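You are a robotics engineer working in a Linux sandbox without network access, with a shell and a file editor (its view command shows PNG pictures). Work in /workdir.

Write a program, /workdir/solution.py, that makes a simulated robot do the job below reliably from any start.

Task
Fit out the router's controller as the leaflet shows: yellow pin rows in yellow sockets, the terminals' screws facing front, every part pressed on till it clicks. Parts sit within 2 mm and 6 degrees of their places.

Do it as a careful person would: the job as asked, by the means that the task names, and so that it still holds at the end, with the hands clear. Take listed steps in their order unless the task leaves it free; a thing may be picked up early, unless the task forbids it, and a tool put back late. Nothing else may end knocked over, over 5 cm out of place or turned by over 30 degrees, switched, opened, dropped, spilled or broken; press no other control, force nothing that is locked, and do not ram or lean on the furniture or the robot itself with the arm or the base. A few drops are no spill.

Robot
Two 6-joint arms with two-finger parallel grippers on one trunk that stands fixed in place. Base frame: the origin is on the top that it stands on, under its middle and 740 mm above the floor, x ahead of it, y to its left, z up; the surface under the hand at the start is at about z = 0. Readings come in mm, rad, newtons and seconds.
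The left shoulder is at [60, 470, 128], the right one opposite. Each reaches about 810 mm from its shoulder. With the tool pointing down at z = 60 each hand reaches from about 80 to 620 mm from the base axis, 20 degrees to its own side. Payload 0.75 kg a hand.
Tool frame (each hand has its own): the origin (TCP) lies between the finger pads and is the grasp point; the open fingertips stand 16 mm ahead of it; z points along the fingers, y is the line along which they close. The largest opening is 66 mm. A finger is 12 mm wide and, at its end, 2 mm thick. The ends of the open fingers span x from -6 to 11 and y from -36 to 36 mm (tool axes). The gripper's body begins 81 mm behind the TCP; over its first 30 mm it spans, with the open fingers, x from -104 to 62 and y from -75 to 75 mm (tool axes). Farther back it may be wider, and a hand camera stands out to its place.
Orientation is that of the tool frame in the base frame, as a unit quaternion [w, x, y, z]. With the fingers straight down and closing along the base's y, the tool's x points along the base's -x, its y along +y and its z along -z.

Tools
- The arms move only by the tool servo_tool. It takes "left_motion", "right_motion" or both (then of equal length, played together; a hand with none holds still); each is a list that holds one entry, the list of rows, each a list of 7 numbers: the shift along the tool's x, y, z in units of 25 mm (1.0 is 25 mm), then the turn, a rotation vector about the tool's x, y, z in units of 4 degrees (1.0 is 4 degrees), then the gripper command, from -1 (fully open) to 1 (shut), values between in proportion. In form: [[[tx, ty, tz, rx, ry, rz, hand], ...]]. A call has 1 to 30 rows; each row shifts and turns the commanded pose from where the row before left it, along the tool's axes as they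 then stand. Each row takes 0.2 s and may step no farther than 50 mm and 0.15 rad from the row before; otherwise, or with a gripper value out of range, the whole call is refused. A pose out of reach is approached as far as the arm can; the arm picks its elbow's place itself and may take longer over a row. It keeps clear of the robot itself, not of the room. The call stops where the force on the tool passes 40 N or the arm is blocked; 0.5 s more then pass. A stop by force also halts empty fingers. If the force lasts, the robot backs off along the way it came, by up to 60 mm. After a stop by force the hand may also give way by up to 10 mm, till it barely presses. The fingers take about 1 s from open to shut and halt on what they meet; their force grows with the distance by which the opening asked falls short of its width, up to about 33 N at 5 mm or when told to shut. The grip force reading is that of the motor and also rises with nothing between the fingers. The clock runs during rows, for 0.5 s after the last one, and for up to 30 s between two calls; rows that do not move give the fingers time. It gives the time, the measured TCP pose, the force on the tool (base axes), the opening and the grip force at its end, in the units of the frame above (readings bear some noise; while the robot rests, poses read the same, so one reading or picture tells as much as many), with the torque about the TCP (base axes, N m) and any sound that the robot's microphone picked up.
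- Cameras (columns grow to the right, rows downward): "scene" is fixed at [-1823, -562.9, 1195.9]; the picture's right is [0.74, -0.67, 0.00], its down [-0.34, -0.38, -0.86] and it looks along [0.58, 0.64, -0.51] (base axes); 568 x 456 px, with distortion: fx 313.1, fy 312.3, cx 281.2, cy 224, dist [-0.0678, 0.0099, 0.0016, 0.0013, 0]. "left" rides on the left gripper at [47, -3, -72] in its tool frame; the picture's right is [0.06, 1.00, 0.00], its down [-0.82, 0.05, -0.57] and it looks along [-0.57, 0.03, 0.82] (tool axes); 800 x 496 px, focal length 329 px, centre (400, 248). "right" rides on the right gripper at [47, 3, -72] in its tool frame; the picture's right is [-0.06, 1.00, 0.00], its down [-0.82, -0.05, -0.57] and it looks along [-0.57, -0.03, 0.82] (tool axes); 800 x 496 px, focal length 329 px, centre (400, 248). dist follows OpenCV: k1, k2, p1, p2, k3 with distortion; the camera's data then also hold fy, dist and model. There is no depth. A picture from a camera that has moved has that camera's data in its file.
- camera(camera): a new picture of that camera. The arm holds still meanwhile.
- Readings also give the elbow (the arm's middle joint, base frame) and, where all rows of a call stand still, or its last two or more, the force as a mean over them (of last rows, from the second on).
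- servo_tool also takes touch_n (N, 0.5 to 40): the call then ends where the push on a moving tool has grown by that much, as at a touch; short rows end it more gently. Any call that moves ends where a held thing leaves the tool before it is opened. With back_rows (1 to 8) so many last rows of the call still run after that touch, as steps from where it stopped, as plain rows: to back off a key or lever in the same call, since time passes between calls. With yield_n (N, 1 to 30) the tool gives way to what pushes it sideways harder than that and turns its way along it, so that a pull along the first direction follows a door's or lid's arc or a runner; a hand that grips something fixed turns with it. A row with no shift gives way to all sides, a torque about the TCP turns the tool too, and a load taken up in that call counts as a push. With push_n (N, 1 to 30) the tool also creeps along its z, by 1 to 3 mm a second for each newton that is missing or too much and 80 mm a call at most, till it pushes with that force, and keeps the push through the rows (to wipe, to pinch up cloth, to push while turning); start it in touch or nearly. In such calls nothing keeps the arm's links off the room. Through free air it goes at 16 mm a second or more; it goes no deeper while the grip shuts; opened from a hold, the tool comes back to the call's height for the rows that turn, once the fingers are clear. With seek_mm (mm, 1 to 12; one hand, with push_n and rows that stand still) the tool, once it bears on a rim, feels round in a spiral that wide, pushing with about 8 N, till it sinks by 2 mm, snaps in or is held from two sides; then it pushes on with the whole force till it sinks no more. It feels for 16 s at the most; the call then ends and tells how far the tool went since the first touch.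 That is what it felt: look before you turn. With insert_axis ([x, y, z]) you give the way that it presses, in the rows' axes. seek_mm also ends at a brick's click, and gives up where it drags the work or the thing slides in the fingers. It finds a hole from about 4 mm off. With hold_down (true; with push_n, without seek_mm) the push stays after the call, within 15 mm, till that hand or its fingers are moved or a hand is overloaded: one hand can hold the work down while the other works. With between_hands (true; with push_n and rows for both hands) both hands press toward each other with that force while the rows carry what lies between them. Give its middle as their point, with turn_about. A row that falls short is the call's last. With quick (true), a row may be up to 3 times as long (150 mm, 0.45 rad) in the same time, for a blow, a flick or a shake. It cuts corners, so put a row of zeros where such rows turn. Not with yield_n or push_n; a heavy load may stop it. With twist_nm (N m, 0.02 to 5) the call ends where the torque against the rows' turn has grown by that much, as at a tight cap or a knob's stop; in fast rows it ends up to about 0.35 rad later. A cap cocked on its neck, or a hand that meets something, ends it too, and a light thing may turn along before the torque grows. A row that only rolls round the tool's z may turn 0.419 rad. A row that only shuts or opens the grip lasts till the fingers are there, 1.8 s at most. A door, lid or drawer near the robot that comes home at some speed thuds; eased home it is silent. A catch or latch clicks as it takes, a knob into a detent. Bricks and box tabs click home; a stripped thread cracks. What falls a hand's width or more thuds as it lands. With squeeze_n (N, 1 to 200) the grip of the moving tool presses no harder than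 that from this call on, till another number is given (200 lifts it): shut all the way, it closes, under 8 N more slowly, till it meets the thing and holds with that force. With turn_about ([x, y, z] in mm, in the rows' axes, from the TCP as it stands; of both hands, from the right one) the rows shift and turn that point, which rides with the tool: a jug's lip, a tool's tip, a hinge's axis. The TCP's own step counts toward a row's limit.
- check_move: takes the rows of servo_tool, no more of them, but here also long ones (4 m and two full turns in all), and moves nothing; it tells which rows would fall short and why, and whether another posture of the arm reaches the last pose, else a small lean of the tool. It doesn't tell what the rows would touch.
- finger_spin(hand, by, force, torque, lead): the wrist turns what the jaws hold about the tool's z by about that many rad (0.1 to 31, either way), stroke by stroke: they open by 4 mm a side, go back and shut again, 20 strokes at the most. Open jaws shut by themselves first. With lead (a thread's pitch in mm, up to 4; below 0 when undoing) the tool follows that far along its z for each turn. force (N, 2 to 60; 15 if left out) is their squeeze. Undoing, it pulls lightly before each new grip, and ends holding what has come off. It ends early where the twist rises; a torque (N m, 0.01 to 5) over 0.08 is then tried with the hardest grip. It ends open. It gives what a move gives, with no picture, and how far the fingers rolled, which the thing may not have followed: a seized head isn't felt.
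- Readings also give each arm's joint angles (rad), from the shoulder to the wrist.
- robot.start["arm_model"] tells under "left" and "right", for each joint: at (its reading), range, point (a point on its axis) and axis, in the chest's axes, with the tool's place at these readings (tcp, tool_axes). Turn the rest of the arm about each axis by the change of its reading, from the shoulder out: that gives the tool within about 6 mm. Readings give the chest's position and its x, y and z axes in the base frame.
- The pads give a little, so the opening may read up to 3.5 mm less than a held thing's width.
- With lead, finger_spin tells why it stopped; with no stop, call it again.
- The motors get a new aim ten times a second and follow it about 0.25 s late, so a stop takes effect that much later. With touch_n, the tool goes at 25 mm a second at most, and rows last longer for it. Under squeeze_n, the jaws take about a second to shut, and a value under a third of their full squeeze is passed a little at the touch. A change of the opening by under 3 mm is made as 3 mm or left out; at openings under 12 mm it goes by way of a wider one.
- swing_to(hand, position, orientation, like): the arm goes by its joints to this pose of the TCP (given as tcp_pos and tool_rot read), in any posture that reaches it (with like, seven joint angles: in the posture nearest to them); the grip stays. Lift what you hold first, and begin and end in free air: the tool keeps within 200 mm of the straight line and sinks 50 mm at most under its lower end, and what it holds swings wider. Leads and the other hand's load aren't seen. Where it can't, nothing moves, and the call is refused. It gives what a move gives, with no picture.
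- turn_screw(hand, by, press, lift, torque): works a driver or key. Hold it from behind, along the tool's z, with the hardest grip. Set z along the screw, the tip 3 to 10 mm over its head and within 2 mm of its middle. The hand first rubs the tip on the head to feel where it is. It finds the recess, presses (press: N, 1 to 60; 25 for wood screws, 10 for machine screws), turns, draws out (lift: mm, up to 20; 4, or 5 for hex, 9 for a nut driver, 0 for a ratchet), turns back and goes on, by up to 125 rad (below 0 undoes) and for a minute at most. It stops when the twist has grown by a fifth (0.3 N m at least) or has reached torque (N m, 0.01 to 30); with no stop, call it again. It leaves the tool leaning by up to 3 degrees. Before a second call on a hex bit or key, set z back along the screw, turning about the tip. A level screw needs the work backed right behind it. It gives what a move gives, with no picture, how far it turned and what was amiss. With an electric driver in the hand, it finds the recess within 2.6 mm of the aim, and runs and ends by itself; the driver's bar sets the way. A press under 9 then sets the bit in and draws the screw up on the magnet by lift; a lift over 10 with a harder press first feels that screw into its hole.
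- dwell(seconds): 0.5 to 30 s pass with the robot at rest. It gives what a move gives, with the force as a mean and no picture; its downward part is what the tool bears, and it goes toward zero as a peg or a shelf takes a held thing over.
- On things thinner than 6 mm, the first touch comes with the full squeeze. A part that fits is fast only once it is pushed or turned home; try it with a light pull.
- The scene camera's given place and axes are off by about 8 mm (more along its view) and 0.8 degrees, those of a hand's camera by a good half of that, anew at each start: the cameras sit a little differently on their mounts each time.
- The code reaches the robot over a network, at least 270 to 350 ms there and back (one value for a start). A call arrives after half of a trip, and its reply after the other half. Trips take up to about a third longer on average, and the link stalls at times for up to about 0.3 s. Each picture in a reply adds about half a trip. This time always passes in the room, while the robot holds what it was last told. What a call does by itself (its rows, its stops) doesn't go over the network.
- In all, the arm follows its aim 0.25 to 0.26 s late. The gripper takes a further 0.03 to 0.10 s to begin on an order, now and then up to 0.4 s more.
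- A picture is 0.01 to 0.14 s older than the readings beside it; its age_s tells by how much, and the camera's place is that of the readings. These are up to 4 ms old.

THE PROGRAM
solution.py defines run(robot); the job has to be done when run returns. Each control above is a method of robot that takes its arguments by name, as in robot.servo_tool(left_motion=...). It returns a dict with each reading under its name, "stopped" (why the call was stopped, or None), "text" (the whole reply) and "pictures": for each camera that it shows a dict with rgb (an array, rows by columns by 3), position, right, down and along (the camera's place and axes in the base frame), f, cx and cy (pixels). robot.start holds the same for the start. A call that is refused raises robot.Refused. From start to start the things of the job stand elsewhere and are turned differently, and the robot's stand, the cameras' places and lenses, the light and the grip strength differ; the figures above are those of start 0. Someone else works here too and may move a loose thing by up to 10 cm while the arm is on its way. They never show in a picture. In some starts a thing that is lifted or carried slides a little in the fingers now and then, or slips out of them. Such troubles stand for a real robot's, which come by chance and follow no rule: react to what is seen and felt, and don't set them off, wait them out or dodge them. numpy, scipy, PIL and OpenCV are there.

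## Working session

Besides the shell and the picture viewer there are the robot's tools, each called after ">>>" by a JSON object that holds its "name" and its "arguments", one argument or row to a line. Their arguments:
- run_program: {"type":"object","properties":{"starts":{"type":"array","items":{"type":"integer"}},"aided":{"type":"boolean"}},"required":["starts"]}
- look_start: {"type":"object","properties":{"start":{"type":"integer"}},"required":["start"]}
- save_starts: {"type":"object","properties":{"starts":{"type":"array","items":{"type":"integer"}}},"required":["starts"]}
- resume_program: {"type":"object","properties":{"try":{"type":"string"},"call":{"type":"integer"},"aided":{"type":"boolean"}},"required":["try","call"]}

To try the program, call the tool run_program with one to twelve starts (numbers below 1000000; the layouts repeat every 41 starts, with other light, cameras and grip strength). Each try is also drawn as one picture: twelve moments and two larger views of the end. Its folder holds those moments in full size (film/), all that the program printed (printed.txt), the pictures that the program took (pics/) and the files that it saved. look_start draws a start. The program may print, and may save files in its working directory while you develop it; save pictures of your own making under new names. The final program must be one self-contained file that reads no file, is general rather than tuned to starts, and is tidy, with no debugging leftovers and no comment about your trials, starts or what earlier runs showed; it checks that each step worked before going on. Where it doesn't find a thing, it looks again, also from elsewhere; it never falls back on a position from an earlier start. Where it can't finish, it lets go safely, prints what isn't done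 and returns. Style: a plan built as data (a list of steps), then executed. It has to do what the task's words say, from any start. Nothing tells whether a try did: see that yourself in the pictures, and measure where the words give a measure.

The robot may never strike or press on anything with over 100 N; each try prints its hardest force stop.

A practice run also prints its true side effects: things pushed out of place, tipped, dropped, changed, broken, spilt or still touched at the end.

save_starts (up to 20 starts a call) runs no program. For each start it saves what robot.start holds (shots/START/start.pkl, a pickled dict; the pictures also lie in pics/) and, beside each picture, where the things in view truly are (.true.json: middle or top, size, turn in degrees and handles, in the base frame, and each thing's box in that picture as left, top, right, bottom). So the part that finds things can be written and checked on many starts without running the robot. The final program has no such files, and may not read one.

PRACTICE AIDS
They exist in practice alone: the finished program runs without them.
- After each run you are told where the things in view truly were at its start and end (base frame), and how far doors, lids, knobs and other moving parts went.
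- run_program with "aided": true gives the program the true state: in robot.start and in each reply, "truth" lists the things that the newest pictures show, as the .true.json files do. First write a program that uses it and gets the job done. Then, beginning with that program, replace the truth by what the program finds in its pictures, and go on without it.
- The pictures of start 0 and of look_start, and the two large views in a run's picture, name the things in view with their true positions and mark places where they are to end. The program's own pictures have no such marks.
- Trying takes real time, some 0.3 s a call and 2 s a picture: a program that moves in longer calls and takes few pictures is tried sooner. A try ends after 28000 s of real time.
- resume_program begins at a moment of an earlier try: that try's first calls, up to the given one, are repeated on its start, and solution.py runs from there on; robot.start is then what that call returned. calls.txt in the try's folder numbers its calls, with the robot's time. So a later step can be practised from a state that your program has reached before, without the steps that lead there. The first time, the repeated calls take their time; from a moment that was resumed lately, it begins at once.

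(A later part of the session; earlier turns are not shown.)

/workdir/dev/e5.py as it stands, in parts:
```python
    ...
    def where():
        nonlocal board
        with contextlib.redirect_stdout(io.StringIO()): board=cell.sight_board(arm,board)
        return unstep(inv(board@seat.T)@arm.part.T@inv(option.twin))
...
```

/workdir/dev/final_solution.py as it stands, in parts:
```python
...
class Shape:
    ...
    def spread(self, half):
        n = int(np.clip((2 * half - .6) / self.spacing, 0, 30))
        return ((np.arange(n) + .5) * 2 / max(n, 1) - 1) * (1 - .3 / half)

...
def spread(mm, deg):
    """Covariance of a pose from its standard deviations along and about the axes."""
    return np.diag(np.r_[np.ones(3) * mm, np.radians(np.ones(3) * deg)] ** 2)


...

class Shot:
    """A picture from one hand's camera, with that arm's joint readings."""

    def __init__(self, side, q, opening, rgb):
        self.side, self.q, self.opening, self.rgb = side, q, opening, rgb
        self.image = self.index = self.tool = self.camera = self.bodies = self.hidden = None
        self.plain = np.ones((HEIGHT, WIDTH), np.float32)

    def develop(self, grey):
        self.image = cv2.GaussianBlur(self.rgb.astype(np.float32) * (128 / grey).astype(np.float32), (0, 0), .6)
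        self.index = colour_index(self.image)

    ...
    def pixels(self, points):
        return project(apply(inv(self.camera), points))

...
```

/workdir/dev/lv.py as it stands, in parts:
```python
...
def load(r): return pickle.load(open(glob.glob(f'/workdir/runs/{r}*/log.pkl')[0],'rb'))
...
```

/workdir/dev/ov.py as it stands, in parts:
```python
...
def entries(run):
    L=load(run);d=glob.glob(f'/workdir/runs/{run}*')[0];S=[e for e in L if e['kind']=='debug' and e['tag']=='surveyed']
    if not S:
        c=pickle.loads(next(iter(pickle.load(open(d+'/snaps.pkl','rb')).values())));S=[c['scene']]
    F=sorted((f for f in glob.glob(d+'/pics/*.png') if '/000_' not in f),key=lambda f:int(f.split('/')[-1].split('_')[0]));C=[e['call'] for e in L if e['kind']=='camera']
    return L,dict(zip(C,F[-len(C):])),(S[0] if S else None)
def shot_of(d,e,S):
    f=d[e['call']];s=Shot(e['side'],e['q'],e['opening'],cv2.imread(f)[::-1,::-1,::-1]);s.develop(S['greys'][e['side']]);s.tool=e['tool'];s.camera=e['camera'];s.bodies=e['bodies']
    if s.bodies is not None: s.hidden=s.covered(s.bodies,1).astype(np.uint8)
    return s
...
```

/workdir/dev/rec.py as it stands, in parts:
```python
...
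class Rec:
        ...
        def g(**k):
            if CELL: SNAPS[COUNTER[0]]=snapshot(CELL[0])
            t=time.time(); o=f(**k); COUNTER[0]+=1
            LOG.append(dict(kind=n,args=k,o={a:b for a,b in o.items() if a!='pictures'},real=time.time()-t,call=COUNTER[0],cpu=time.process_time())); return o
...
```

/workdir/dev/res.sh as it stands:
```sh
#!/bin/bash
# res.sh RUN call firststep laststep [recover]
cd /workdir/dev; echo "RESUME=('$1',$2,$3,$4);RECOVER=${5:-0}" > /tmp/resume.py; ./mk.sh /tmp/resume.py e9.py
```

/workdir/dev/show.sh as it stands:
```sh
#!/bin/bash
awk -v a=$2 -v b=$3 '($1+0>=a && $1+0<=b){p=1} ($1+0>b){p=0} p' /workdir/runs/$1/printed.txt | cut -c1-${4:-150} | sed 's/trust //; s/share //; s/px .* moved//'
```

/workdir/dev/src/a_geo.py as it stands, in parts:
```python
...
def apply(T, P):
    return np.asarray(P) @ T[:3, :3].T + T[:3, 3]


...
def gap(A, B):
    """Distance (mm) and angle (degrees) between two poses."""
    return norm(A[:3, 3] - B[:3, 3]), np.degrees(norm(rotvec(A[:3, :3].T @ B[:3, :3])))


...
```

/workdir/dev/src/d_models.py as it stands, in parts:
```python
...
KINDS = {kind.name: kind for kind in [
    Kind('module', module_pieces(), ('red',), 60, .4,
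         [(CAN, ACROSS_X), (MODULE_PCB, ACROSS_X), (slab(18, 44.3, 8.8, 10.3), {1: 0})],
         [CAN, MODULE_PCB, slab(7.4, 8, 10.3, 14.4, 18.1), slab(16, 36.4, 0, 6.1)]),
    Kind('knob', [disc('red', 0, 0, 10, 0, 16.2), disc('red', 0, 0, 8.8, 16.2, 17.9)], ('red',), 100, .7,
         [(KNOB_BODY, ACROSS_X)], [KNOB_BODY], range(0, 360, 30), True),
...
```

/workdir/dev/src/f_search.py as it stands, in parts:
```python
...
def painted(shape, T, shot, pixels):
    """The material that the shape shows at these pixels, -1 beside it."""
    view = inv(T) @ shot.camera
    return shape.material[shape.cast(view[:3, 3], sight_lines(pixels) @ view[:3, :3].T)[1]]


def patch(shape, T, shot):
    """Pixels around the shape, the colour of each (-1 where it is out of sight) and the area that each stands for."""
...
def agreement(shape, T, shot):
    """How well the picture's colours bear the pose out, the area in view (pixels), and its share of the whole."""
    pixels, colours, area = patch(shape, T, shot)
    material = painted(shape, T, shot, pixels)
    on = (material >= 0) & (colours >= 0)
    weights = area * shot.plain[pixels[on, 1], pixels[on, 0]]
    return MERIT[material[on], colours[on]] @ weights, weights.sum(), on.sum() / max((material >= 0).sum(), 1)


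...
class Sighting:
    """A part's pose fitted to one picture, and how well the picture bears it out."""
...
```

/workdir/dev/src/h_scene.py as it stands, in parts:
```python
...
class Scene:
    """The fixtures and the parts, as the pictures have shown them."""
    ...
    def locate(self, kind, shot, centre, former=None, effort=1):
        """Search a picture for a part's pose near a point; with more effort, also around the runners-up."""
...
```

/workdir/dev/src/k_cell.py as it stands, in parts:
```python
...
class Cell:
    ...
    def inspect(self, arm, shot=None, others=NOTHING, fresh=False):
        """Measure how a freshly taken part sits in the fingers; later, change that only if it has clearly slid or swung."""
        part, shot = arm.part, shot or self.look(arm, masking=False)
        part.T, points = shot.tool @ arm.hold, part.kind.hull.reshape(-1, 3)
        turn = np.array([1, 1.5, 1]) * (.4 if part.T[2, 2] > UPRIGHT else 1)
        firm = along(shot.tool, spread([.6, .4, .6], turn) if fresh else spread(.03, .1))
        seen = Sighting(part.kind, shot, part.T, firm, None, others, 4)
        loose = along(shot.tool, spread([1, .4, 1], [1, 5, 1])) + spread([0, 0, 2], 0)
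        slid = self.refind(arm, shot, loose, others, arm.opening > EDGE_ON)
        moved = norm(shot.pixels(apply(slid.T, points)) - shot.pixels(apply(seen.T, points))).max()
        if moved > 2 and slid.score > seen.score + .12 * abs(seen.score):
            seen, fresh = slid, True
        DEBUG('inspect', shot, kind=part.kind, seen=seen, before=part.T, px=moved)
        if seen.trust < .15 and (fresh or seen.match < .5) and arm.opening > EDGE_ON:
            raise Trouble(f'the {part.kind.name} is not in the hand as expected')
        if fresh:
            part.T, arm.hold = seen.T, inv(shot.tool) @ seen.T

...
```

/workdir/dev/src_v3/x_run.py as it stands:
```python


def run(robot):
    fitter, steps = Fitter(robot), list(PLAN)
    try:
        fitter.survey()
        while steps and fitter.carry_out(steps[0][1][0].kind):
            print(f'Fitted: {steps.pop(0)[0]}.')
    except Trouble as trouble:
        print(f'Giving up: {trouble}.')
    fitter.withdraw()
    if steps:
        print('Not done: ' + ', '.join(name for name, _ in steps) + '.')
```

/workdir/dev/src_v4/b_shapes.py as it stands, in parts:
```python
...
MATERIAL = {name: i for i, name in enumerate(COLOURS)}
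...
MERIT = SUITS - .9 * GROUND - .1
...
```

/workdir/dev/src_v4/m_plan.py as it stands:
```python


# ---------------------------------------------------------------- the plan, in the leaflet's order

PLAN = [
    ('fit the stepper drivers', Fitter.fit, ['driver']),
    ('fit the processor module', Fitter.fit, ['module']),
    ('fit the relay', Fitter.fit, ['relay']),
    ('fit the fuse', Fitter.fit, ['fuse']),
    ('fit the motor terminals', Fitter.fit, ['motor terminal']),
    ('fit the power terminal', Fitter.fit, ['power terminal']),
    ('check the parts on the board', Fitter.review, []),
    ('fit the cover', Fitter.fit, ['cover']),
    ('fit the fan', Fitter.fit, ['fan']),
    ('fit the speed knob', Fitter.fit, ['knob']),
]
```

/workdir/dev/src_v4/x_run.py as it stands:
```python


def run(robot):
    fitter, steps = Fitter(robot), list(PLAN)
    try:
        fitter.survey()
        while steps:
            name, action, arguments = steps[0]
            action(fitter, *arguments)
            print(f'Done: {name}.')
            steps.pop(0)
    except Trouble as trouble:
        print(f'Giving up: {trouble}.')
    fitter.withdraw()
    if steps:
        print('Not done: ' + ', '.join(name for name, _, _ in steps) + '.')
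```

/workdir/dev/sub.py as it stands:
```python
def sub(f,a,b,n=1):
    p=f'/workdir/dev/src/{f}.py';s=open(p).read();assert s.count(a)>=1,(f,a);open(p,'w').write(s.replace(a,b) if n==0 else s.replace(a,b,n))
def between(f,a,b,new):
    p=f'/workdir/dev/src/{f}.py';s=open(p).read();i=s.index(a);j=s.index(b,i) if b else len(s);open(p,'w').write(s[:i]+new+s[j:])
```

```bash
cd /workdir/dev; export OMP_NUM_THREADS=1 OPENBLAS_NUM_THREADS=1; sed -n 1,75p src/c_vision.py; cat > t90.py <<'E'
from ov import *
L,d,S=entries('036_start23');print(S['greys'])
D=[e for e in L if e['kind']=='debug' and 'camera' in e]
T=[e for e in D if e['call']==532][0]['T']
for call in (532,535,537,543,555,558,627):
    e=[e for e in D if e['call']==call][0];s=shot_of(d,e,S);TT=e['T'] if call not in(537,) else T
    sh=KINDS['fuse'].shape;px,col,a=patch(sh,TT,s);m=painted(sh,TT,s,px);on=m==MATERIAL['yellow'];p=px[on]
    raw=s.rgb[p[:,1],p[:,0]];im=s.image[p[:,1],p[:,0]]
    print(call,e['side'],'raw',np.median(raw,0),np.percentile(raw,90,axis=0),'dev',np.median(im,0).round(),'merit',MERIT[MATERIAL['yellow'],col[on]].mean().round(2),'table',np.median(s.rgb.reshape(-1,3),0))
E
python3 t90.py
```

```text
# ---------------------------------------------------------------- pictures (turned upright, fingers at the top)

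FOCAL, CENTRE, WIDTH, HEIGHT = 329.2, np.array([399.5, 247.5]), 800, 496


def project(points):
    return points[..., :2] / np.maximum(points[..., 2:], 1e-3) * FOCAL + CENTRE


def sight_lines(pixels):
    return np.concatenate([(pixels - CENTRE) / FOCAL, np.ones(pixels.shape[:-1] + (1,))], -1)


def in_frame(pixels, border=6):
    return (np.abs(pixels - CENTRE) < CENTRE - border).all(-1)


def sample(image, pixels, how=cv2.INTER_LINEAR):
    grid = pixels.astype(np.float32)
    return cv2.remap(image, grid[..., 0], grid[..., 1], how, borderMode=cv2.BORDER_REPLICATE)


def camera_pose(picture):
    axes = np.array([-np.asarray(picture['right']), -np.asarray(picture['down']), picture['along']]).T
    return pose(square_up(axes), picture['position'])


def table_grey(images):
    """The table's colour as this camera shows it."""
    pixels = np.concatenate([image[300::4, ::4].reshape(-1, 3) for image in images]).astype(np.float32)
    plain = pixels[(pixels.min(1) > 70) & (pixels.max(1) < 185) & (np.ptp(pixels, axis=1) < .2 * pixels.max(1))]
    return np.median(plain, 0)


def spread(mm, deg):
    """Covariance of a pose from its standard deviations along and about the axes."""
    return np.diag(np.r_[np.ones(3) * mm, np.radians(np.ones(3) * deg)] ** 2)


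def nudge(T, x, about):
    """T shifted by x[:3] and turned by x[3:] about a point, all in the outer frame."""
    R = rot(x[3:])
    return pose(R, about + x[:3] - R @ about) @ T


def offset(T, origin, point):
    """The nudge that takes the pose origin to T, about a point of the thing."""
    return np.r_[apply(T, point) - apply(origin, point), rotvec(T[:3, :3] @ origin[:3, :3].T)]


def visible_edges(shape, T, camera, blockers, clear=1.8):
    """The shape's edge points that a camera can see, with the materials on their two sides."""
    V = inv(camera) @ T
    back = inv(V)
    eye = back[:3, 3]
    P, tangent, owner = shape.outline(eye)
    C = apply(V, P)
    at = project(C)
    run = project(apply(V, P + .1 * tangent)) - at
    ok = (C[:, 2] > 20) & in_frame(at) & (norm(run) * C[:, 2] / FOCAL > .025)
    ok[ok] = shape.cast(eye, sight_lines(at[ok]) @ back[:3, :3].T)[0] > C[ok, 2] - .4
    ok[ok] = ~blockers.hide(camera[:3, 3], apply(T, P[ok]))
    P, at, owner, normal = P[ok], at[ok], owner[ok], unit(run[ok])[:, ::-1] * [-1, 1]
    probes = at + np.array([-clear, -.3, .3, clear])[:, None, None] * normal
    depth, piece, face = (a.reshape(4, -1) for a in shape.cast(eye, sight_lines(probes.reshape(-1, 2)) @ back[:3, :3].T))
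    depth, material = np.minimum(depth, 1e5), shape.material[piece]
    same = (material[1:] == material[:-1]) & ((piece[1:3] < 0).any(0) | (
        (face[1:] == face[:-1]) & (np.abs(np.diff(depth, axis=0)) < [[8], [1.5], [8]])))
    ok = same[0] & ~same[1] & same[2] & (piece[1:3] == owner).any(0) & (material[1:3] != MATERIAL['pins']).all(0)
    return P[ok], at[ok], normal[ok], material[1:3, ok], owner[ok]


def find_edges(image, at, normal, sides, reach):
{'left': array([166., 159., 149.], dtype=float32), 'right': array([156., 155., 149.], dtype=float32)}
532 left raw [250. 207.  51.] [255. 234.  89.] dev [192. 166.  44.] merit 0.82 table [145. 138. 128.]
535 left raw [255. 254. 176.] [255. 255. 254.] dev [196. 204. 146.] merit -0.02 table [133. 122. 108.]
537 left raw [255. 255. 249.] [255. 255. 255.] dev [196. 204. 208.] merit -0.26 table [138. 131. 122.]
543 left raw [255. 244.  76.] [255.  247.   97.2] dev [196. 195.  65.] merit 0.28 table [142. 135. 126.]
555 left raw [254. 243.  65.] [255. 255. 102.] dev [195. 193.  56.] merit 0.3 table [169. 161. 149.]
558 left raw [255. 254.  87.] [255.  255.  108.3] dev [196. 204.  75.] merit 0.13 table [153. 146. 137.]
627 left raw [255. 241. 151.] [255. 255. 242.] dev [196. 191. 128.] merit 0.04 table [118. 108.  96.]
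```

```bash
cd /workdir/dev; grep -n -B2 -A42 "^COLOURS" src/b_shapes.py; ls *.py | tr '\n' ' '
```

```text
4-
5-# material: hue range (degrees; None for greys), saturation range, brightness range (the table is 128)
6:COLOURS = {
7-    'table': (None, (0, .04), (64, 200)),
8-    'mat': ((346, 356), (.2, .35), (70, 255)),
9-    'board': ((203, 216), (.45, 1), (25, 170)),
10-    'teal': ((150, 195), (.15, .6), (35, 170)),
11-    'blue': ((220, 230), (.42, .8), (50, 255)),
12-    'green': ((105, 140), (.3, .75), (25, 220)),
13-    'yellow': ((40, 55), (.52, 1), (55, 255)),
14-    'gold': ((25, 48), (.4, 1), (50, 255)),
15-    'orange': ((14, 26), (.6, 1), (50, 255)),
16-    'red': ((359, 368), (.36, .9), (40, 255)),
17-    'purple': ((268, 290), (.26, .7), (30, 200)),
18-    'cream': ((22, 45), (.085, .17), (75, 255)),
19-    'black': (None, (0, .3), (0, 60)),
20-    'metal': (None, (0, .22), (55, 255)),
21-    'pins': ((25, 48), (.35, 1), (45, 255)),
22-    'screw': (None, (0, .3), (25, 255)),
23-    'shade': (None, (0, .3), (0, 255)),
24-    'hole': (None, (0, 1), (0, 125)),
25-}
26-MATERIAL = {name: i for i, name in enumerate(COLOURS)}
27-
28-
29-def colour_table():
30-    """How well each colour (64 levels a channel) suits each material, from 0 to 1."""
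31-    levels = np.arange(64, dtype=np.float32) * 4 + 2
32-    rgb = np.stack(np.meshgrid(levels, levels, levels, indexing='ij'), -1).reshape(1, -1, 3)
33-    hue, sat, val = cv2.cvtColor(rgb, cv2.COLOR_RGB2HSV)[0].T
34-    table = []
35-    for hues, sats, vals in COLOURS.values():
36-        miss = (np.maximum(np.maximum(sats[0] - sat, sat - sats[1]), 0) / (.015 + .1 * sat + 2.5 / val)) ** 2
37-        miss += (np.maximum(np.maximum(vals[0] - val, val - vals[1]), 0) / (6 + .08 * val)) ** 2
38-        if hues:
39-            off = np.abs((hue - np.mean(hues) + 180) % 360 - 180) - (hues[1] - hues[0]) / 2
40-            miss += (np.maximum(off, 0) / (1.5 + 120 / (sat * val + 12))) ** 2
41-        table.append(np.exp(-miss / 2))
42-    return np.array(table, np.float32)
43-
44-
45-SUITS = colour_table()
46-GROUND = SUITS[[MATERIAL[m] for m in ('table', 'mat', 'board')]].max(0)
47-PLAIN = [MATERIAL[m] for m in COLOURS if m not in ('metal', 'pins', 'screw', 'shade', 'hole')]
48-LIKELIEST = np.where(SUITS[PLAIN].max(0) > .6, np.array(PLAIN)[SUITS[PLAIN].argmax(0)], -1)
arm0.py base0.py bmodel.py chk.py dv.py e1.py e10.py e2.py e3.py e4.py e5.py e6.py e7.py e8.py e9.py ed_tmp.py final_solution.py geo.py kin.py lint.py lv.py ov.py pm2.py pmodel.py rec.py sm.py sub.py t1.py t10.py t11.py t12.py t13.py t14.py t15.py t16.py t17.py t18.py t19.py t2.py t20.py t21.py t22.py t23.py t24.py t25.py t26.py t27.py t28.py t29.py t3.py t30.py t31.py t4.py t40.py t41.py t42.py t43.py t44.py t45.py t46.py t47.py t48.py t49.py t5.py t50.py t51.py t6.py t60.py t61.py t62.py t63.py t64.py t65.py t66.py t67.py t68.py t7.py t70.py t71.py t72.py t73.py t74.py t75.py t76.py t77.py t78.py t79.py t8.py t80.py t81.py t82.py t83.py t84.py t85.py t86.py t9.py t90.py tr.py tr2.py v.py 
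```

```bash
cd /workdir/dev; sed -n 48,75p src/b_shapes.py; sed -n 75,163p src/c_vision.py; grep -n "vivid" src/*.py; cat dv.py | head -40
```

```text
LIKELIEST = np.where(SUITS[PLAIN].max(0) > .6, np.array(PLAIN)[SUITS[PLAIN].argmax(0)], -1)
MERIT = SUITS - .9 * GROUND - .1
MERIT[MATERIAL['pins']] = .3 + .6 * SUITS[MATERIAL['pins']] - .55 * GROUND


def colour_index(image):
    c = np.clip(image, 0, 255).astype(np.int32) >> 2
    return c[..., 0] << 12 | c[..., 1] << 6 | c[..., 2]


# ---------------------------------------------------------------- solids

CORNERS = np.array([[x, y, z] for z in (-1, 1) for x in (-1, 1) for y in (-1, 1)], float)
NOTHING = np.zeros((0, 8, 3))
FACES = np.array([[0, 1, 4], [2, 3, 6], [0, 2, 4], [1, 3, 5], [0, 1, 2], [4, 5, 6]])


def box(material, x, y, length, width, bottom, top):
    return MATERIAL[material], 0, x, y, (bottom + top) / 2, length / 2, width / 2, (top - bottom) / 2


def disc(material, x, y, radius, bottom, top):
    return MATERIAL[material], 1, x, y, (bottom + top) / 2, radius, radius, (top - bottom) / 2


def block(x, y, z):
    """The corners of a box, from its extents along the axes."""
    low, high = np.array([x, y, z], float).T
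def find_edges(image, at, normal, sides, reach):
    """Look along each normal for the step between the two materials: where it is, and how sure that is."""
    offsets = np.arange(-reach - 2, reach + 2.01, .5)
    line = at[:, None] + offsets[:, None] * normal[:, None]
    along = (normal[:, ::-1] * [1, -1])[:, None]
    profile = sum(sample(image, line + k * along, cv2.INTER_CUBIC) for k in (-1, 0, 1)) / 3
    slope = norm(profile[:, 2:] - profile[:, :-2])
    a, b, c = slope[:, 1:-3], slope[:, 2:-2], slope[:, 3:-1]
    index = colour_index(profile)
    belief = 1
    for own, other, colours in ((sides[0], sides[1], index[:, :-6]), (sides[1], sides[0], index[:, 6:])):
        belief = belief * np.where(own[:, None] >= 0, .1 + .9 * SUITS[own[:, None], colours],
                                   1 - .6 * SUITS[other[:, None], colours])
    score = ((b > a) & (b >= c)) * np.sqrt(np.minimum(b, 30)) * belief * np.exp(-(offsets[3:-3] / reach) ** 2)
    best = np.arange(len(at)), score.argmax(1)
    a, b, c = a[best], b[best], c[best]
    found = offsets[3:-3][best[1]] + np.clip(.25 * (a - c) / np.minimum(a - 2 * b + c, -1e-6), -.5, .5)
    return at + found[:, None] * normal, np.clip((b - 3) / 9, 0, 1) * belief[best] ** .4 * (score[best] > 0)


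def edge_gradient(points, normal, camera):
    """How far each edge point moves along its normal in the picture as it moves in space."""
    C = apply(inv(camera), points)
    return np.c_[normal, -(normal * C[:, :2]).sum(1) / C[:, 2]] * (FOCAL / C[:, 2:]) @ camera[:3, :3].T


def fit(shape, T, covariance, image, camera, blockers, plain, reaches, start=None):
    """Lay the shape's edges on the picture's, given a prior pose: new pose, covariance and share of edges met.

    Its outline counts by the weights in plain, which are low where something of the same colour lies behind it.
    """
    prior, stiffness, quality = T, np.linalg.inv(covariance), 0.
    T = T if start is None else start
    H, view = stiffness, inv(camera)
    for reach in reaches:
        P, at, normal, sides, _ = visible_edges(shape, T, camera, blockers)
        if len(P) < 12:
            return prior, covariance, 0.
        target, sure = find_edges(image, at, normal, sides, reach)
        worth = np.where((sides < 0).any(0), plain[at[:, 1].astype(int), at[:, 0].astype(int)], 1)
        for _ in range(3):
            W, middle = apply(T, P), apply(T, shape.middle)
            miss = ((target - project(apply(view, W))) * normal).sum(1)
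            g = edge_gradient(W, normal, camera)
            J = np.c_[g, np.cross(W - middle, g)]
            weight = worth * sure / (1 + (miss / (.25 * reach)) ** 2) * 3 / reach
            H = stiffness + J.T @ (J * weight[:, None])
            T = nudge(T, np.linalg.solve(H, J.T @ (weight * miss) - stiffness @ offset(T, prior, shape.middle)), middle)
        quality = float(worth @ (np.minimum(2 * sure, 1) * (np.abs(miss) < .8)) / (worth.sum() + 5))
    return T, np.linalg.inv(H), quality


def fit_fingers(image, mount, opening):
    """Where the camera sits on the hand, from the outline of the fingers: pose, covariance and share of edges met."""
    grey = image.mean(2)
    dark = cv2.morphologyEx((grey < 72).astype(np.uint8), cv2.MORPH_OPEN, np.ones((3, 3), np.uint8))
    _, labels, stats, _ = cv2.connectedComponentsWithStats(dark)
    rows, columns = np.nonzero((stats[labels, cv2.CC_STAT_AREA] > 8000) & (dark > 0))
    corners = finger_corners(opening, back=-15.)
    tips, lines = corners[:, 7], []
    for tip in tips:
        side = np.sign(project(apply(inv(mount), tip))[0] - CENTRE[0])
        own = (columns - CENTRE[0]) * side > 0
        if not own.any():
            return mount, spread(6, .5), 0.
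        i = np.argmax(np.where(own, rows - .35 * side * columns, -1e9))
        lines.append(unit(mount[:3, :3] @ sight_lines(np.array([columns[i], rows[i]], float))))
    across = [EYE - np.outer(d, d) for d in lines]
    prior, stiffness = mount, np.linalg.inv(spread(8, .5))
    mount = pose(mount, np.linalg.solve(sum(across), sum(A @ tip for A, tip in zip(across, tips))))
    share = np.linspace(.12, .88, 16)[:, None]
    edges = [(c[i], c[j], c.mean(0)) for c in corners for i, j in ((4, 0), (4, 6), (7, 3))]
    P = np.concatenate([a + share * (b - a) for a, b, _ in edges])
    ahead, inside = (np.repeat(x, len(share), 0) for x in ([b - a for a, b, _ in edges], [m for _, _, m in edges]))
    sides = np.tile([[MATERIAL['black']], [-1]], len(P))
    for reach in (10, 7, 4, 3, 2, 2):
        at, view = project(apply(inv(mount), P)), inv(mount)
        normal = unit(project(apply(view, P + .01 * ahead)) - at)[:, ::-1] * [-1, 1]
        normal *= np.sign((normal * (at - project(apply(view, inside)))).sum(1))[:, None]
        target, sure = find_edges(image, at, normal, sides, reach)
        for _ in range(3):
            miss = ((target - project(apply(inv(mount), P))) * normal).sum(1)
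            g = -edge_gradient(P, normal, mount)
            J = np.c_[g, np.cross(P - mount[:3, 3], g)]
            weight = sure / (1 + (miss / (.25 * reach)) ** 2)
            H = stiffness + J.T @ (J * weight[:, None])
            x = np.linalg.solve(H, J.T @ (weight * miss) - stiffness @ offset(mount, prior, np.zeros(3)))
            mount = nudge(mount, x, mount[:3, 3])
    return mount, np.linalg.inv(H), float(np.mean((sure > .3) & (np.abs(miss) < 1)))
src/d_models.py:79:    It is spotted by a patch of its colours of at least the given area (mm2); vivid is how well its colours
src/d_models.py:83:    def __init__(self, name, pieces, colours, area, vivid, pads, hull, twins=(0,), stands=False):
src/d_models.py:84:        self.name, self.colours, self.area, self.vivid, self.stands = name, colours, area, vivid, stands
src/f_search.py:92:        self.match = np.clip(merit / (area + 20) / kind.vivid, 0, 1)
import sys,pickle,glob,time
for f in sorted(glob.glob('/workdir/dev/src/[a-w]_*.py')): exec(compile(open(f).read(),f,'exec'))
from lv import load,rgb,tile
np.set_printoptions(precision=2,suppress=True,linewidth=200)
def qR(q): return Rotation.from_quat([q[1],q[2],q[3],q[0]]).as_matrix()
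def tcp(o,side): return pose(qR(o[side+'_tool_rot']),o[side+'_tcp_pos'])
def d6(T): return np.r_[T[:3,3],np.degrees(rotvec(T))]
def pic(e): return e['pic'] if 'pic' in e else list(e['o']['pictures'].values())[0]
def bgr(im,g=1): return (255*np.clip(im[:,:,::-1]/255,0,1)**g).astype(np.uint8)
NOB=Solids([])
def draw(im,items,camera,sc=4,pad=10,blockers=NOB,g=.8,txt='',crop=True):
    E=[visible_edges(sh,T,camera,blockers,clear=.4)[1] for sh,T in items];uv=np.concatenate(E)
    if crop:
        sh,T=items[0];p=project(apply(inv(camera)@T,sh.points));c=(p.min(0)+p.max(0))/2;r=np.ptp(p,axis=0).max()/2+pad if crop is True else crop
        if sc is None: sc=130/r
        x0,y0=c-r;n=int(2*r*sc);o=cv2.warpAffine(bgr(im,g),np.array([[sc,0,-x0*sc],[0,sc,-y0*sc]]),(n,n),flags=cv2.INTER_CUBIC)
    else: x0=y0=0;o=cv2.warpAffine(bgr(im,g),np.array([[sc,0,0.],[0,sc,0]]),(int(800*sc),int(496*sc)),flags=cv2.INTER_LINEAR)
    for u,v in (uv-[x0,y0])*sc: cv2.circle(o,(int(round(u)),int(round(v))),0 if sc<2.5 else 1,(255,255,0),-1)
    cv2.putText(o,txt,(3,14),0,.45,(0,255,255),1);return o
def out(name,ims,cols): cv2.imwrite(f'/tmp/v/{name}.png',tile(ims,cols))
def session(run):
    "shots of a log, with mounts from the fingers"
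    L=load(run);S=[];mounts={}
    for side in ('left','right'):
        P=[(i,e) for i,e in enumerate(L) if e['kind']=='camera' and e['side']==side]
        I=[rgb(e)[::-1,::-1] for i,e in P[:5]];g=table_grey(I);M=inv(tcp(P[0][1]['last'],side))@camera_pose(pic(P[0][1]))
        M=NOMINAL[side]
        im=cv2.GaussianBlur((np.max(I,0)*128./g).astype(np.float32),(0,0),.6);m,C,q=fit_fingers(im,M,P[0][1]['last'][side+'_opening']);mounts[side]=(m,C)
        for i,e in P:
            s=Shot(side,inverse(side,camera_pose(pic(e))@inv(M)),e['last'][side+'_opening'],rgb(e)[::-1,::-1]);s.develop(g);s.place(forward(side,s.q),m);s.i=i;s.e=e;s.grey=g;S.append(s)
    return S,mounts
NOMINAL={'right':pose(square_up(np.array([[.0598,.8166,-.5741],[-.9982,.0489,-.0345],[0,.5751,.8181]])),(47.3,2.8,-71.9)),'left':pose(square_up(np.array([[-.0579,.8157,-.5756],[-.9983,-.0476,.0331],[0,.5765,.8171]])),(47.3,-3.0,-71.4))}
def DEBUG(*a,**k): pass
def raw_shots(run,tags=None):
    L=load(run);S=[];sc=Scene()
    for side in ('left','right'):
        P=[(i,e) for i,e in enumerate(L) if e['kind']=='camera' and e['side']==side]
        I=[rgb(e)[::-1,::-1] for i,e in P[:5]];g=table_grey(I);M=NOMINAL[side]
        im=cv2.GaussianBlur((np.max(I,0)*128./g).astype(np.float32),(0,0),.6);m,C,q=fit_fingers(im,M,P[0][1]['last'][side+'_opening']);sc.mounts[side]=m
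        for i,e in P:
```

```bash
cd /workdir/dev; export OMP_NUM_THREADS=1 OPENBLAS_NUM_THREADS=1; cp -r src /tmp/src_035; cat > t91.py <<'E'
from ov import *
out_=[]
for run in sys.argv[2:]:
    L,d,S=entries(run)
    for e in L:
        if e['kind']=='debug' and e['tag'] in('examine','close_in') and 'camera' in e:
            s=shot_of(d,e,S);k=KINDS[e['name']]
            if e['tag']=='examine' and e['trust']<.65:
                sc=Scene();sc.calibration.marks=S['marks'];g=sc.locate(k,s,apply(e['before'],k.shape.middle),e['before'],4)
            else: g=Sighting(k,s,e['T'],spread(1,2))
            out_.append((run,e['call'],e['tag'],e['name'],g.trust,gap(g.T,e['T'])))
pickle.dump(out_,open(sys.argv[1],'wb'))
E
R="036_start23 036_start21 034_start52 034_start53 034_start55 034_start56 034_start84 034_start88 029_start45 029_start47"
time python3 t91.py /tmp/old.pkl $R
cat > ed_tmp.py <<'E'
from sub import *
sub('e_find','''        self.image = self.index = self.tool''','''        self.glare = (rgb.max(2) > BURNT) & (rgb.min(2) > 125)
        self.image = self.index = self.tool''')
sub('e_find','''        self.image = cv2.GaussianBlur(self.rgb.astype(np.float32) * (128 / grey).astype(np.float32), (0, 0), .6)
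''','''        """Take out the camera's colour cast, and give back the red that is burnt out on bright yellow things."""
        image = self.rgb.astype(np.float32) * (128 / grey).astype(np.float32)
        image[..., 0] = np.maximum(image[..., 0], (1.25 * image[..., 1] - .25 * image[..., 2]) * (self.rgb[..., 0] > BURNT))
        self.image = cv2.GaussianBlur(image, (0, 0), .6)
''')
sub('e_find','''class Shot:''','''BURNT = 245


class Shot:''')
sub('f_search','''    weights = area * shot.plain[pixels[on, 1], pixels[on, 0]]
    return MERIT[material[on], colours[on]] @ weights,''','''    merits, (u, v) = MERIT[material[on], colours[on]], pixels[on].T
    weights = area * shot.plain[v, u] * np.where(shot.glare[v, u] & (merits < .5), .1, 1)
    return merits @ weights,''')
E
python3 ed_tmp.py; time python3 t91.py /tmp/new.pkl $R
python3 - <<'E'
import pickle,numpy as np
a,b=(pickle.load(open(f'/tmp/{n}.pkl','rb')) for n in('old','new'))
print(len(a),np.mean([x[4] for x in a]),np.mean([x[4] for x in b]))
for x,y in zip(a,b):
    if abs(x[4]-y[4])>.1 or (x[4]<.4 and x[2]=='examine'): print(x[0][4:],x[1],x[2],x[3],round(x[4],2),round(y[4],2),np.round(y[5]))
E
```

```text
736 0.7852377931494361 0.7932333921959196
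start23 127 examine driver 0.13 0.09 [1. 3.]
start23 156 examine driver 0.04 0.05 [ 7. 15.]
start23 452 examine module 0.72 0.83 [0. 0.]
start23 535 close_in fuse 0.17 0.68 [0. 0.]
start23 537 examine fuse 0.0 0.29 [ 11. 156.]
start23 543 examine fuse 0.35 0.9 [  0. 180.]
start23 546 examine fuse 0.0 0.28 [ 15. 162.]
start23 555 examine fuse 0.37 0.94 [1. 0.]
start23 558 examine fuse 0.14 0.9 [1. 1.]
start23 566 examine fuse 0.0 0.94 [10. 76.]
start23 603 examine fuse 0.0 0.04 [ 19. 179.]
start23 624 examine fuse 0.76 0.94 [1. 0.]
start23 627 close_in fuse 0.23 0.73 [0. 0.]
start23 629 close_in fuse 0.34 0.71 [0. 0.]
start55 535 examine motor terminal 0.0 0.0 [0. 0.]
start56 28 examine driver 0.27 0.27 [0. 0.]
start56 30 examine driver 0.37 0.37 [0. 0.]
start56 32 examine driver 0.13 0.13 [0. 0.]
start45 282 close_in fuse 0.12 0.82 [0. 1.]
start45 439 examine power terminal 0.0 0.0 [0. 0.]
start45 441 examine power terminal 0.0 0.0 [0. 0.]
start45 443 examine power terminal 0.0 0.0 [0. 0.]
real	1m32.140s
user	1m29.922s
sys	0m0.766s

real	1m41.024s
user	1m40.565s
sys	0m0.265s
```

```bash
cd /workdir/dev; export OMP_NUM_THREADS=1 OPENBLAS_NUM_THREADS=1; python3 ov.py 036_start23 c260 127 156 603; cp /tmp/v/o.png /tmp/v/a.png; python3 ov.py 034_start56 c260 28 30 32; cp /tmp/v/o.png /tmp/v/b.png; python3 ov.py 029_start45 c260 439 441 443; cp /tmp/v/o.png /tmp/v/c.png; python3 ov.py 034_start55 c260 535 535 535; python3 -c "
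import cv2,numpy as np
a,b,c,d=(cv2.imread(f'/tmp/v/{n}.png') for n in 'abco')
cv2.imwrite('/tmp/v/o.png',np.vstack([np.hstack([a,b]),np.hstack([c,d])]))"; ./show.sh 029_start45 436 447; ./show.sh 034_start56 26 38
```

```text
436 examine power terminal 0.87 1.00 moved [-1.5, -2.0, -0.5, -0.9, -1.1, 0.3]
436 facing facing 0.42
439 examine power terminal 0.00 1.00 moved [25.9, -32.5, 9.7, 117.2, 87.7, 96.9]
441 examine power terminal 0.00 1.00 moved [21.8, 25.0, 8.0, 76.7, -74.1, 102.2]
443 examine power terminal 0.00 1.00 moved [20.3, -2.0, 8.3, -16.1, -97.1, -47.8]
443 PICK power terminal side left cost 1.11 at [118.0, 88.0, 5.0] tilt 91.06 width 16.9 opening 30.9 lean 28.95
445 close_in power terminal 0.00 1.00 moved [0.3, 0.0, 0.2, -0.0, 0.0, 0.0]
Backing off: the power terminal is not as expected.
26 surveyed board [315.17   0.37  -0.  ] fus[475,346,0]0.91 mot[380,222,23]0.66 mot[354,290,17]0.91 mot[343,201,23]0.90 pow[266,126,11]0.74 dri[422,-3
28 examine driver 0.27 1.00 moved [-19.2, 19.9, -4.5, 45.9, 13.2, -127.3]
30 examine driver 0.37 1.00 moved [-0.5, -4.5, -3.8, 8.4, 30.1, -12.0]
32 examine driver 0.13 1.00 moved [-3.1, -6.7, 0.6, 16.2, -13.8, 3.3]
Backing off: the driver is not where it was.
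34 examine relay 0.80 1.00 moved [-0.7, 0.3, 0.7, -0.9, 0.6, -1.0]
34 PICK relay side left cost 0.78 at [363.0, 7.0, 19.0] tilt 89.69 width 19.7 opening 33.7 lean 15.32
37 close_in relay 0.82 1.00 moved [-0.4, 0.2, -0.3, 0.6, 0.4, 0.5]
```

View /tmp/v/o.png

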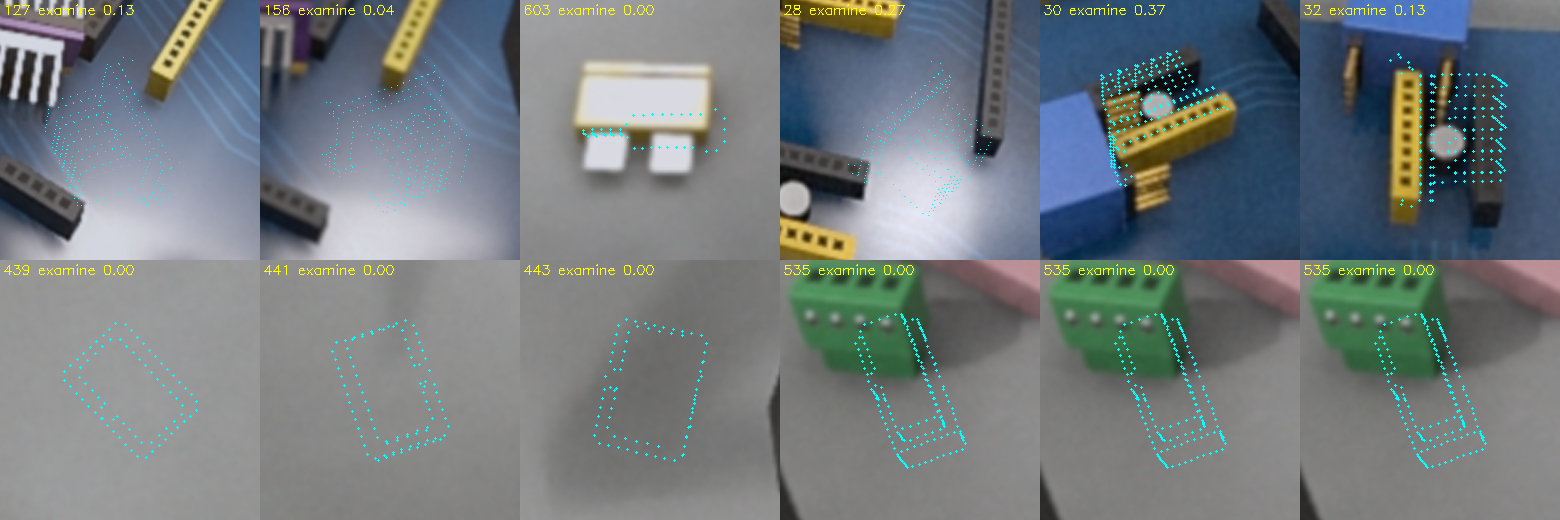

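```bash
cd /workdir/dev; cat > ed_tmp.py <<'E'
from sub import *
sub('k_cell','''        if moved > 2 and slid.score > seen.score + .12 * abs(seen.score):''','''        if moved > 2 and slid.trust > .15 and slid.score > seen.score + .12 * abs(seen.score):''')
E
python3 ed_tmp.py; cat src/m_plan.py src/x_run.py; ./res.sh 036_start21 254 2 3
```

```text
# ---------------------------------------------------------------- the plan, in the leaflet's order

PLAN = [
    ('look the table over', Fitter.survey, []),
    ('fit the stepper drivers', Fitter.fit, ['driver']),
    ('fit the processor module', Fitter.fit, ['module']),
    ('fit the relay', Fitter.fit, ['relay']),
    ('fit the fuse', Fitter.fit, ['fuse']),
    ('fit the motor terminals', Fitter.fit, ['motor terminal']),
    ('fit the power terminal', Fitter.fit, ['power terminal']),
    ('check the parts on the board', Fitter.review, []),
    ('fit the cover', Fitter.fit, ['cover']),
    ('fit the fan', Fitter.fit, ['fan']),
    ('fit the speed knob', Fitter.fit, ['knob']),
]


def run(robot):
    fitter, steps = Fitter(robot), list(PLAN)
    try:
        while steps:
            name, action, arguments = steps[0]
            action(fitter, *arguments)
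            print(f'Done: {name}.')
            steps.pop(0)
    except Trouble as trouble:
        print(f'Giving up: {trouble}.')
    fitter.withdraw()
    if steps:
        print('Not done: ' + ', '.join(name for name, _, _ in steps) + '.')
2353 ../solution.py
```

>>> {"name": "resume_program", "arguments": {
  "try": "036_start21",
  "call": 254,
  "aided": true
}}

```text
start 21: the program ran to its end; ended at 786 s after 63 calls; force stops 0; side effects: none; picture: runs/037_start21/film.png
truly, at the start (base frame, mm): stepper driver middle [308.0, 157.0, 11.0], turned 74.0 degrees; stepper driver middle [390.0, 89.0, 11.0], turned -176.0 degrees; processor module middle [493.0, 360.0, 8.0], turned -140.0 degrees; motor terminal middle [287.0, 250.0, 16.0], turned 134.0 degrees; motor terminal middle [332.0, 287.0, 21.0], turned -82.0 degrees; cover middle [88.0, -154.0, 8.0], turned 23.0 degrees; fan middle [273.0, -248.0, 14.0], turned 11.0 degrees; heel post middle [335.0, -530.0, 31.0], turned -90.0 degrees; heel post middle [335.0, -590.0, 31.0], turned -90.0 degrees; clamping leaflet middle [534.0, -810.0, 133.0], turned -90.0 degrees
truly, at the end (base frame, mm): stepper driver middle [301.0, 4.0, 23.0], turned -90.0 degrees; stepper driver middle [301.0, 50.0, 23.0], turned -89.0 degrees; processor module middle [262.0, 58.0, 20.0], turned -89.0 degrees; motor terminal middle [287.0, 250.0, 16.0], turned 134.0 degrees; motor terminal middle [332.0, 287.0, 21.0], turned -82.0 degrees; cover middle [88.0, -154.0, 8.0], turned 23.0 degrees; fan middle [273.0, -248.0, 14.0], turned 11.0 degrees; stop pin middle [280.0, -508.0, 26.0], turned -90.0 degrees; rest button middle [225.0, -508.0, 21.0], turned -90.0 degrees; heel post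 middle [335.0, -530.0, 31.0], turned -90.0 degrees; stop pin middle [280.0, -560.0, 26.0], turned -90.0 degrees; rest button middle [225.0, -560.0, 21.0], turned -90.0 degrees; heel post middle [335.0, -590.0, 31.0], turned -90.0 degrees; stop pin middle [280.0, -612.0, 26.0], turned -90.0 degrees; rest button middle [225.0, -612.0, 21.0], turned -90.0 degrees
                                                                                                                                                                                                                                                                                                                                                                                                                                                                                                                                                                                                                                                                                                                                                                                                                                                                                                                                                                                                                                                                                                                                                                                                                                                                                                                                                                                                                                                                                                                                                                                                                                                                                                                                                                                                                                                                                                                                                                                                                                                                                                                    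                                                                                                                                                                                                                                                                                                                                                                                                                                                                              .
```

```bash
cd /workdir/dev; cut -c1-130 ../runs/037_start21/printed.txt | grep -v -E "board edges" | head -90
```

```text
254 SEAT relay side right cost 1.48 y 66.0 opening 29.8 tool [0.1, -5.4, 29.2, -118.9, -119.6, -15.5]
256 inspect relay trust 0.00 share 0.87 px 9.28 moved [-0.0, -0.0, -0.0, -0.0, 0.0, -0.0]
Backing off: the relay is not in the hand as expected.
258 inspect relay trust 0.01 share 0.87 px 9.32 moved [-0.0, -0.0, -0.0, -0.0, 0.0, -0.0]
While backing off, the relay is not in the hand as expected.
258 PUT relay side right place [330.0, -120.0, 0.0, 0.0, 0.0, 31.0]
265 examine relay trust 0.94 share 1.00 moved [-1.0, -1.2, 2.9, -0.7, -0.4, 0.1]
265 PICK relay side right cost 0.49 at [329.0, -121.0, 15.0] tilt 0.0 width 15.6 opening 29.6 lean 15.0
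267 close_in relay trust 0.85 share 1.00 moved [-0.2, 1.7, 2.0, 0.1, 0.0, -0.3]
269 close_in relay trust 0.73 share 1.00 moved [-1.0, -0.2, 0.8, -0.1, 0.0, 0.3]
271 gripped opening 14.8 width 15.6 miss [-0.21, -0.38, 0.23]
273 inspect relay trust 0.66 share 0.87 px 1.91 moved [0.5, -0.0, -0.5, -0.0, 0.6, -0.0]
273 SEAT relay side right cost 1.47 y 66.0 opening 29.8 tool [0.0, -6.4, 28.3, -119.6, -119.6, -15.0]
276 inspect relay trust 0.14 share 0.87 px 1.55 moved [0.0, 0.0, -0.0, 0.0, 0.0, 0.0]
Backing off: the relay is not in the hand as expected.
278 inspect relay trust 0.05 share 0.87 px 1.89 moved [0.0, 0.0, -0.0, 0.0, 0.0, 0.0]
While backing off, the relay is not in the hand as expected.
278 SEAT relay side right cost 1.47 y 66.0 opening 29.8 tool [0.0, -6.4, 28.3, -119.6, -119.6, -15.0]
280 inspect relay trust 0.14 share 0.87 px 1.95 moved [0.0, 0.0, -0.0, 0.0, 0.0, -0.0]
Backing off: the relay is not in the hand as expected.
283 inspect relay trust 0.07 share 0.87 px 1.65 moved [0.0, 0.0, 0.0, 0.0, -0.0, -0.0]
While backing off, the relay is not in the hand as expected.
283 PUT relay side right place [330.0, -120.0, 0.0, 0.0, 0.0, 31.0]
290 examine relay trust 0.90 share 1.00 moved [-1.6, 0.6, 1.8, -0.5, -0.5, -0.0]
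290 PICK relay side right cost 0.49 at [328.0, -119.0, 14.0] tilt 0.0 width 15.6 opening 29.6 lean 15.0
292 close_in relay trust 0.94 share 1.00 moved [0.4, 0.3, -0.4, 0.1, -0.0, 0.3]
294 close_in relay trust 0.93 share 1.00 moved [0.1, -0.1, 0.2, 0.0, -0.0, 0.1]
299 gripped opening 14.8 width 15.6 miss [0.35, 0.58, -2.61]
301 inspect relay trust 0.68 share 0.91 px 1.02 moved [-0.2, 0.1, 0.2, -0.1, 0.4, 0.2]
301 SEAT relay side right cost 1.55 y 66.0 opening 29.8 tool [0.0, -2.4, 33.1, -119.4, 118.9, 15.8]
304 inspect relay trust 0.34 share 0.91 px 0.81 moved [0.0, -0.0, 0.0, -0.0, -0.0, 0.0]
304 gauge miss [-3.38, 1.29, 26.5] worst 3.63 tilt 0.03
306 inspect relay trust 0.39 share 0.91 px 1.29 moved [-0.0, -0.0, -0.0, 0.0, 0.0, 0.0]
306 gauge miss [-1.52, 0.26, 15.65] worst 1.6 tilt 0.09
309 inspect relay trust 0.42 share 0.91 px 0.64 moved [0.0, -0.0, 0.0, 0.0, -0.0, 0.0]
309 gauge miss [-0.26, -0.64, 3.4] worst 0.69 tilt 0.06
310 pressed force 9 clicks 0 z 51.25
311 pressed force 13 clicks 1 z 48.72
315 SEATED clicked True
316 check relay trust 0.55 share 1.00 moved [-0.2, -0.2, -0.6, 1.1, -2.1, -0.1]
316 STANDS relay stands [-0.64, -2.07, -1.07]
Done: fit the relay.
calls 317 real 143 cpu 20
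                                                                                                                                  
```

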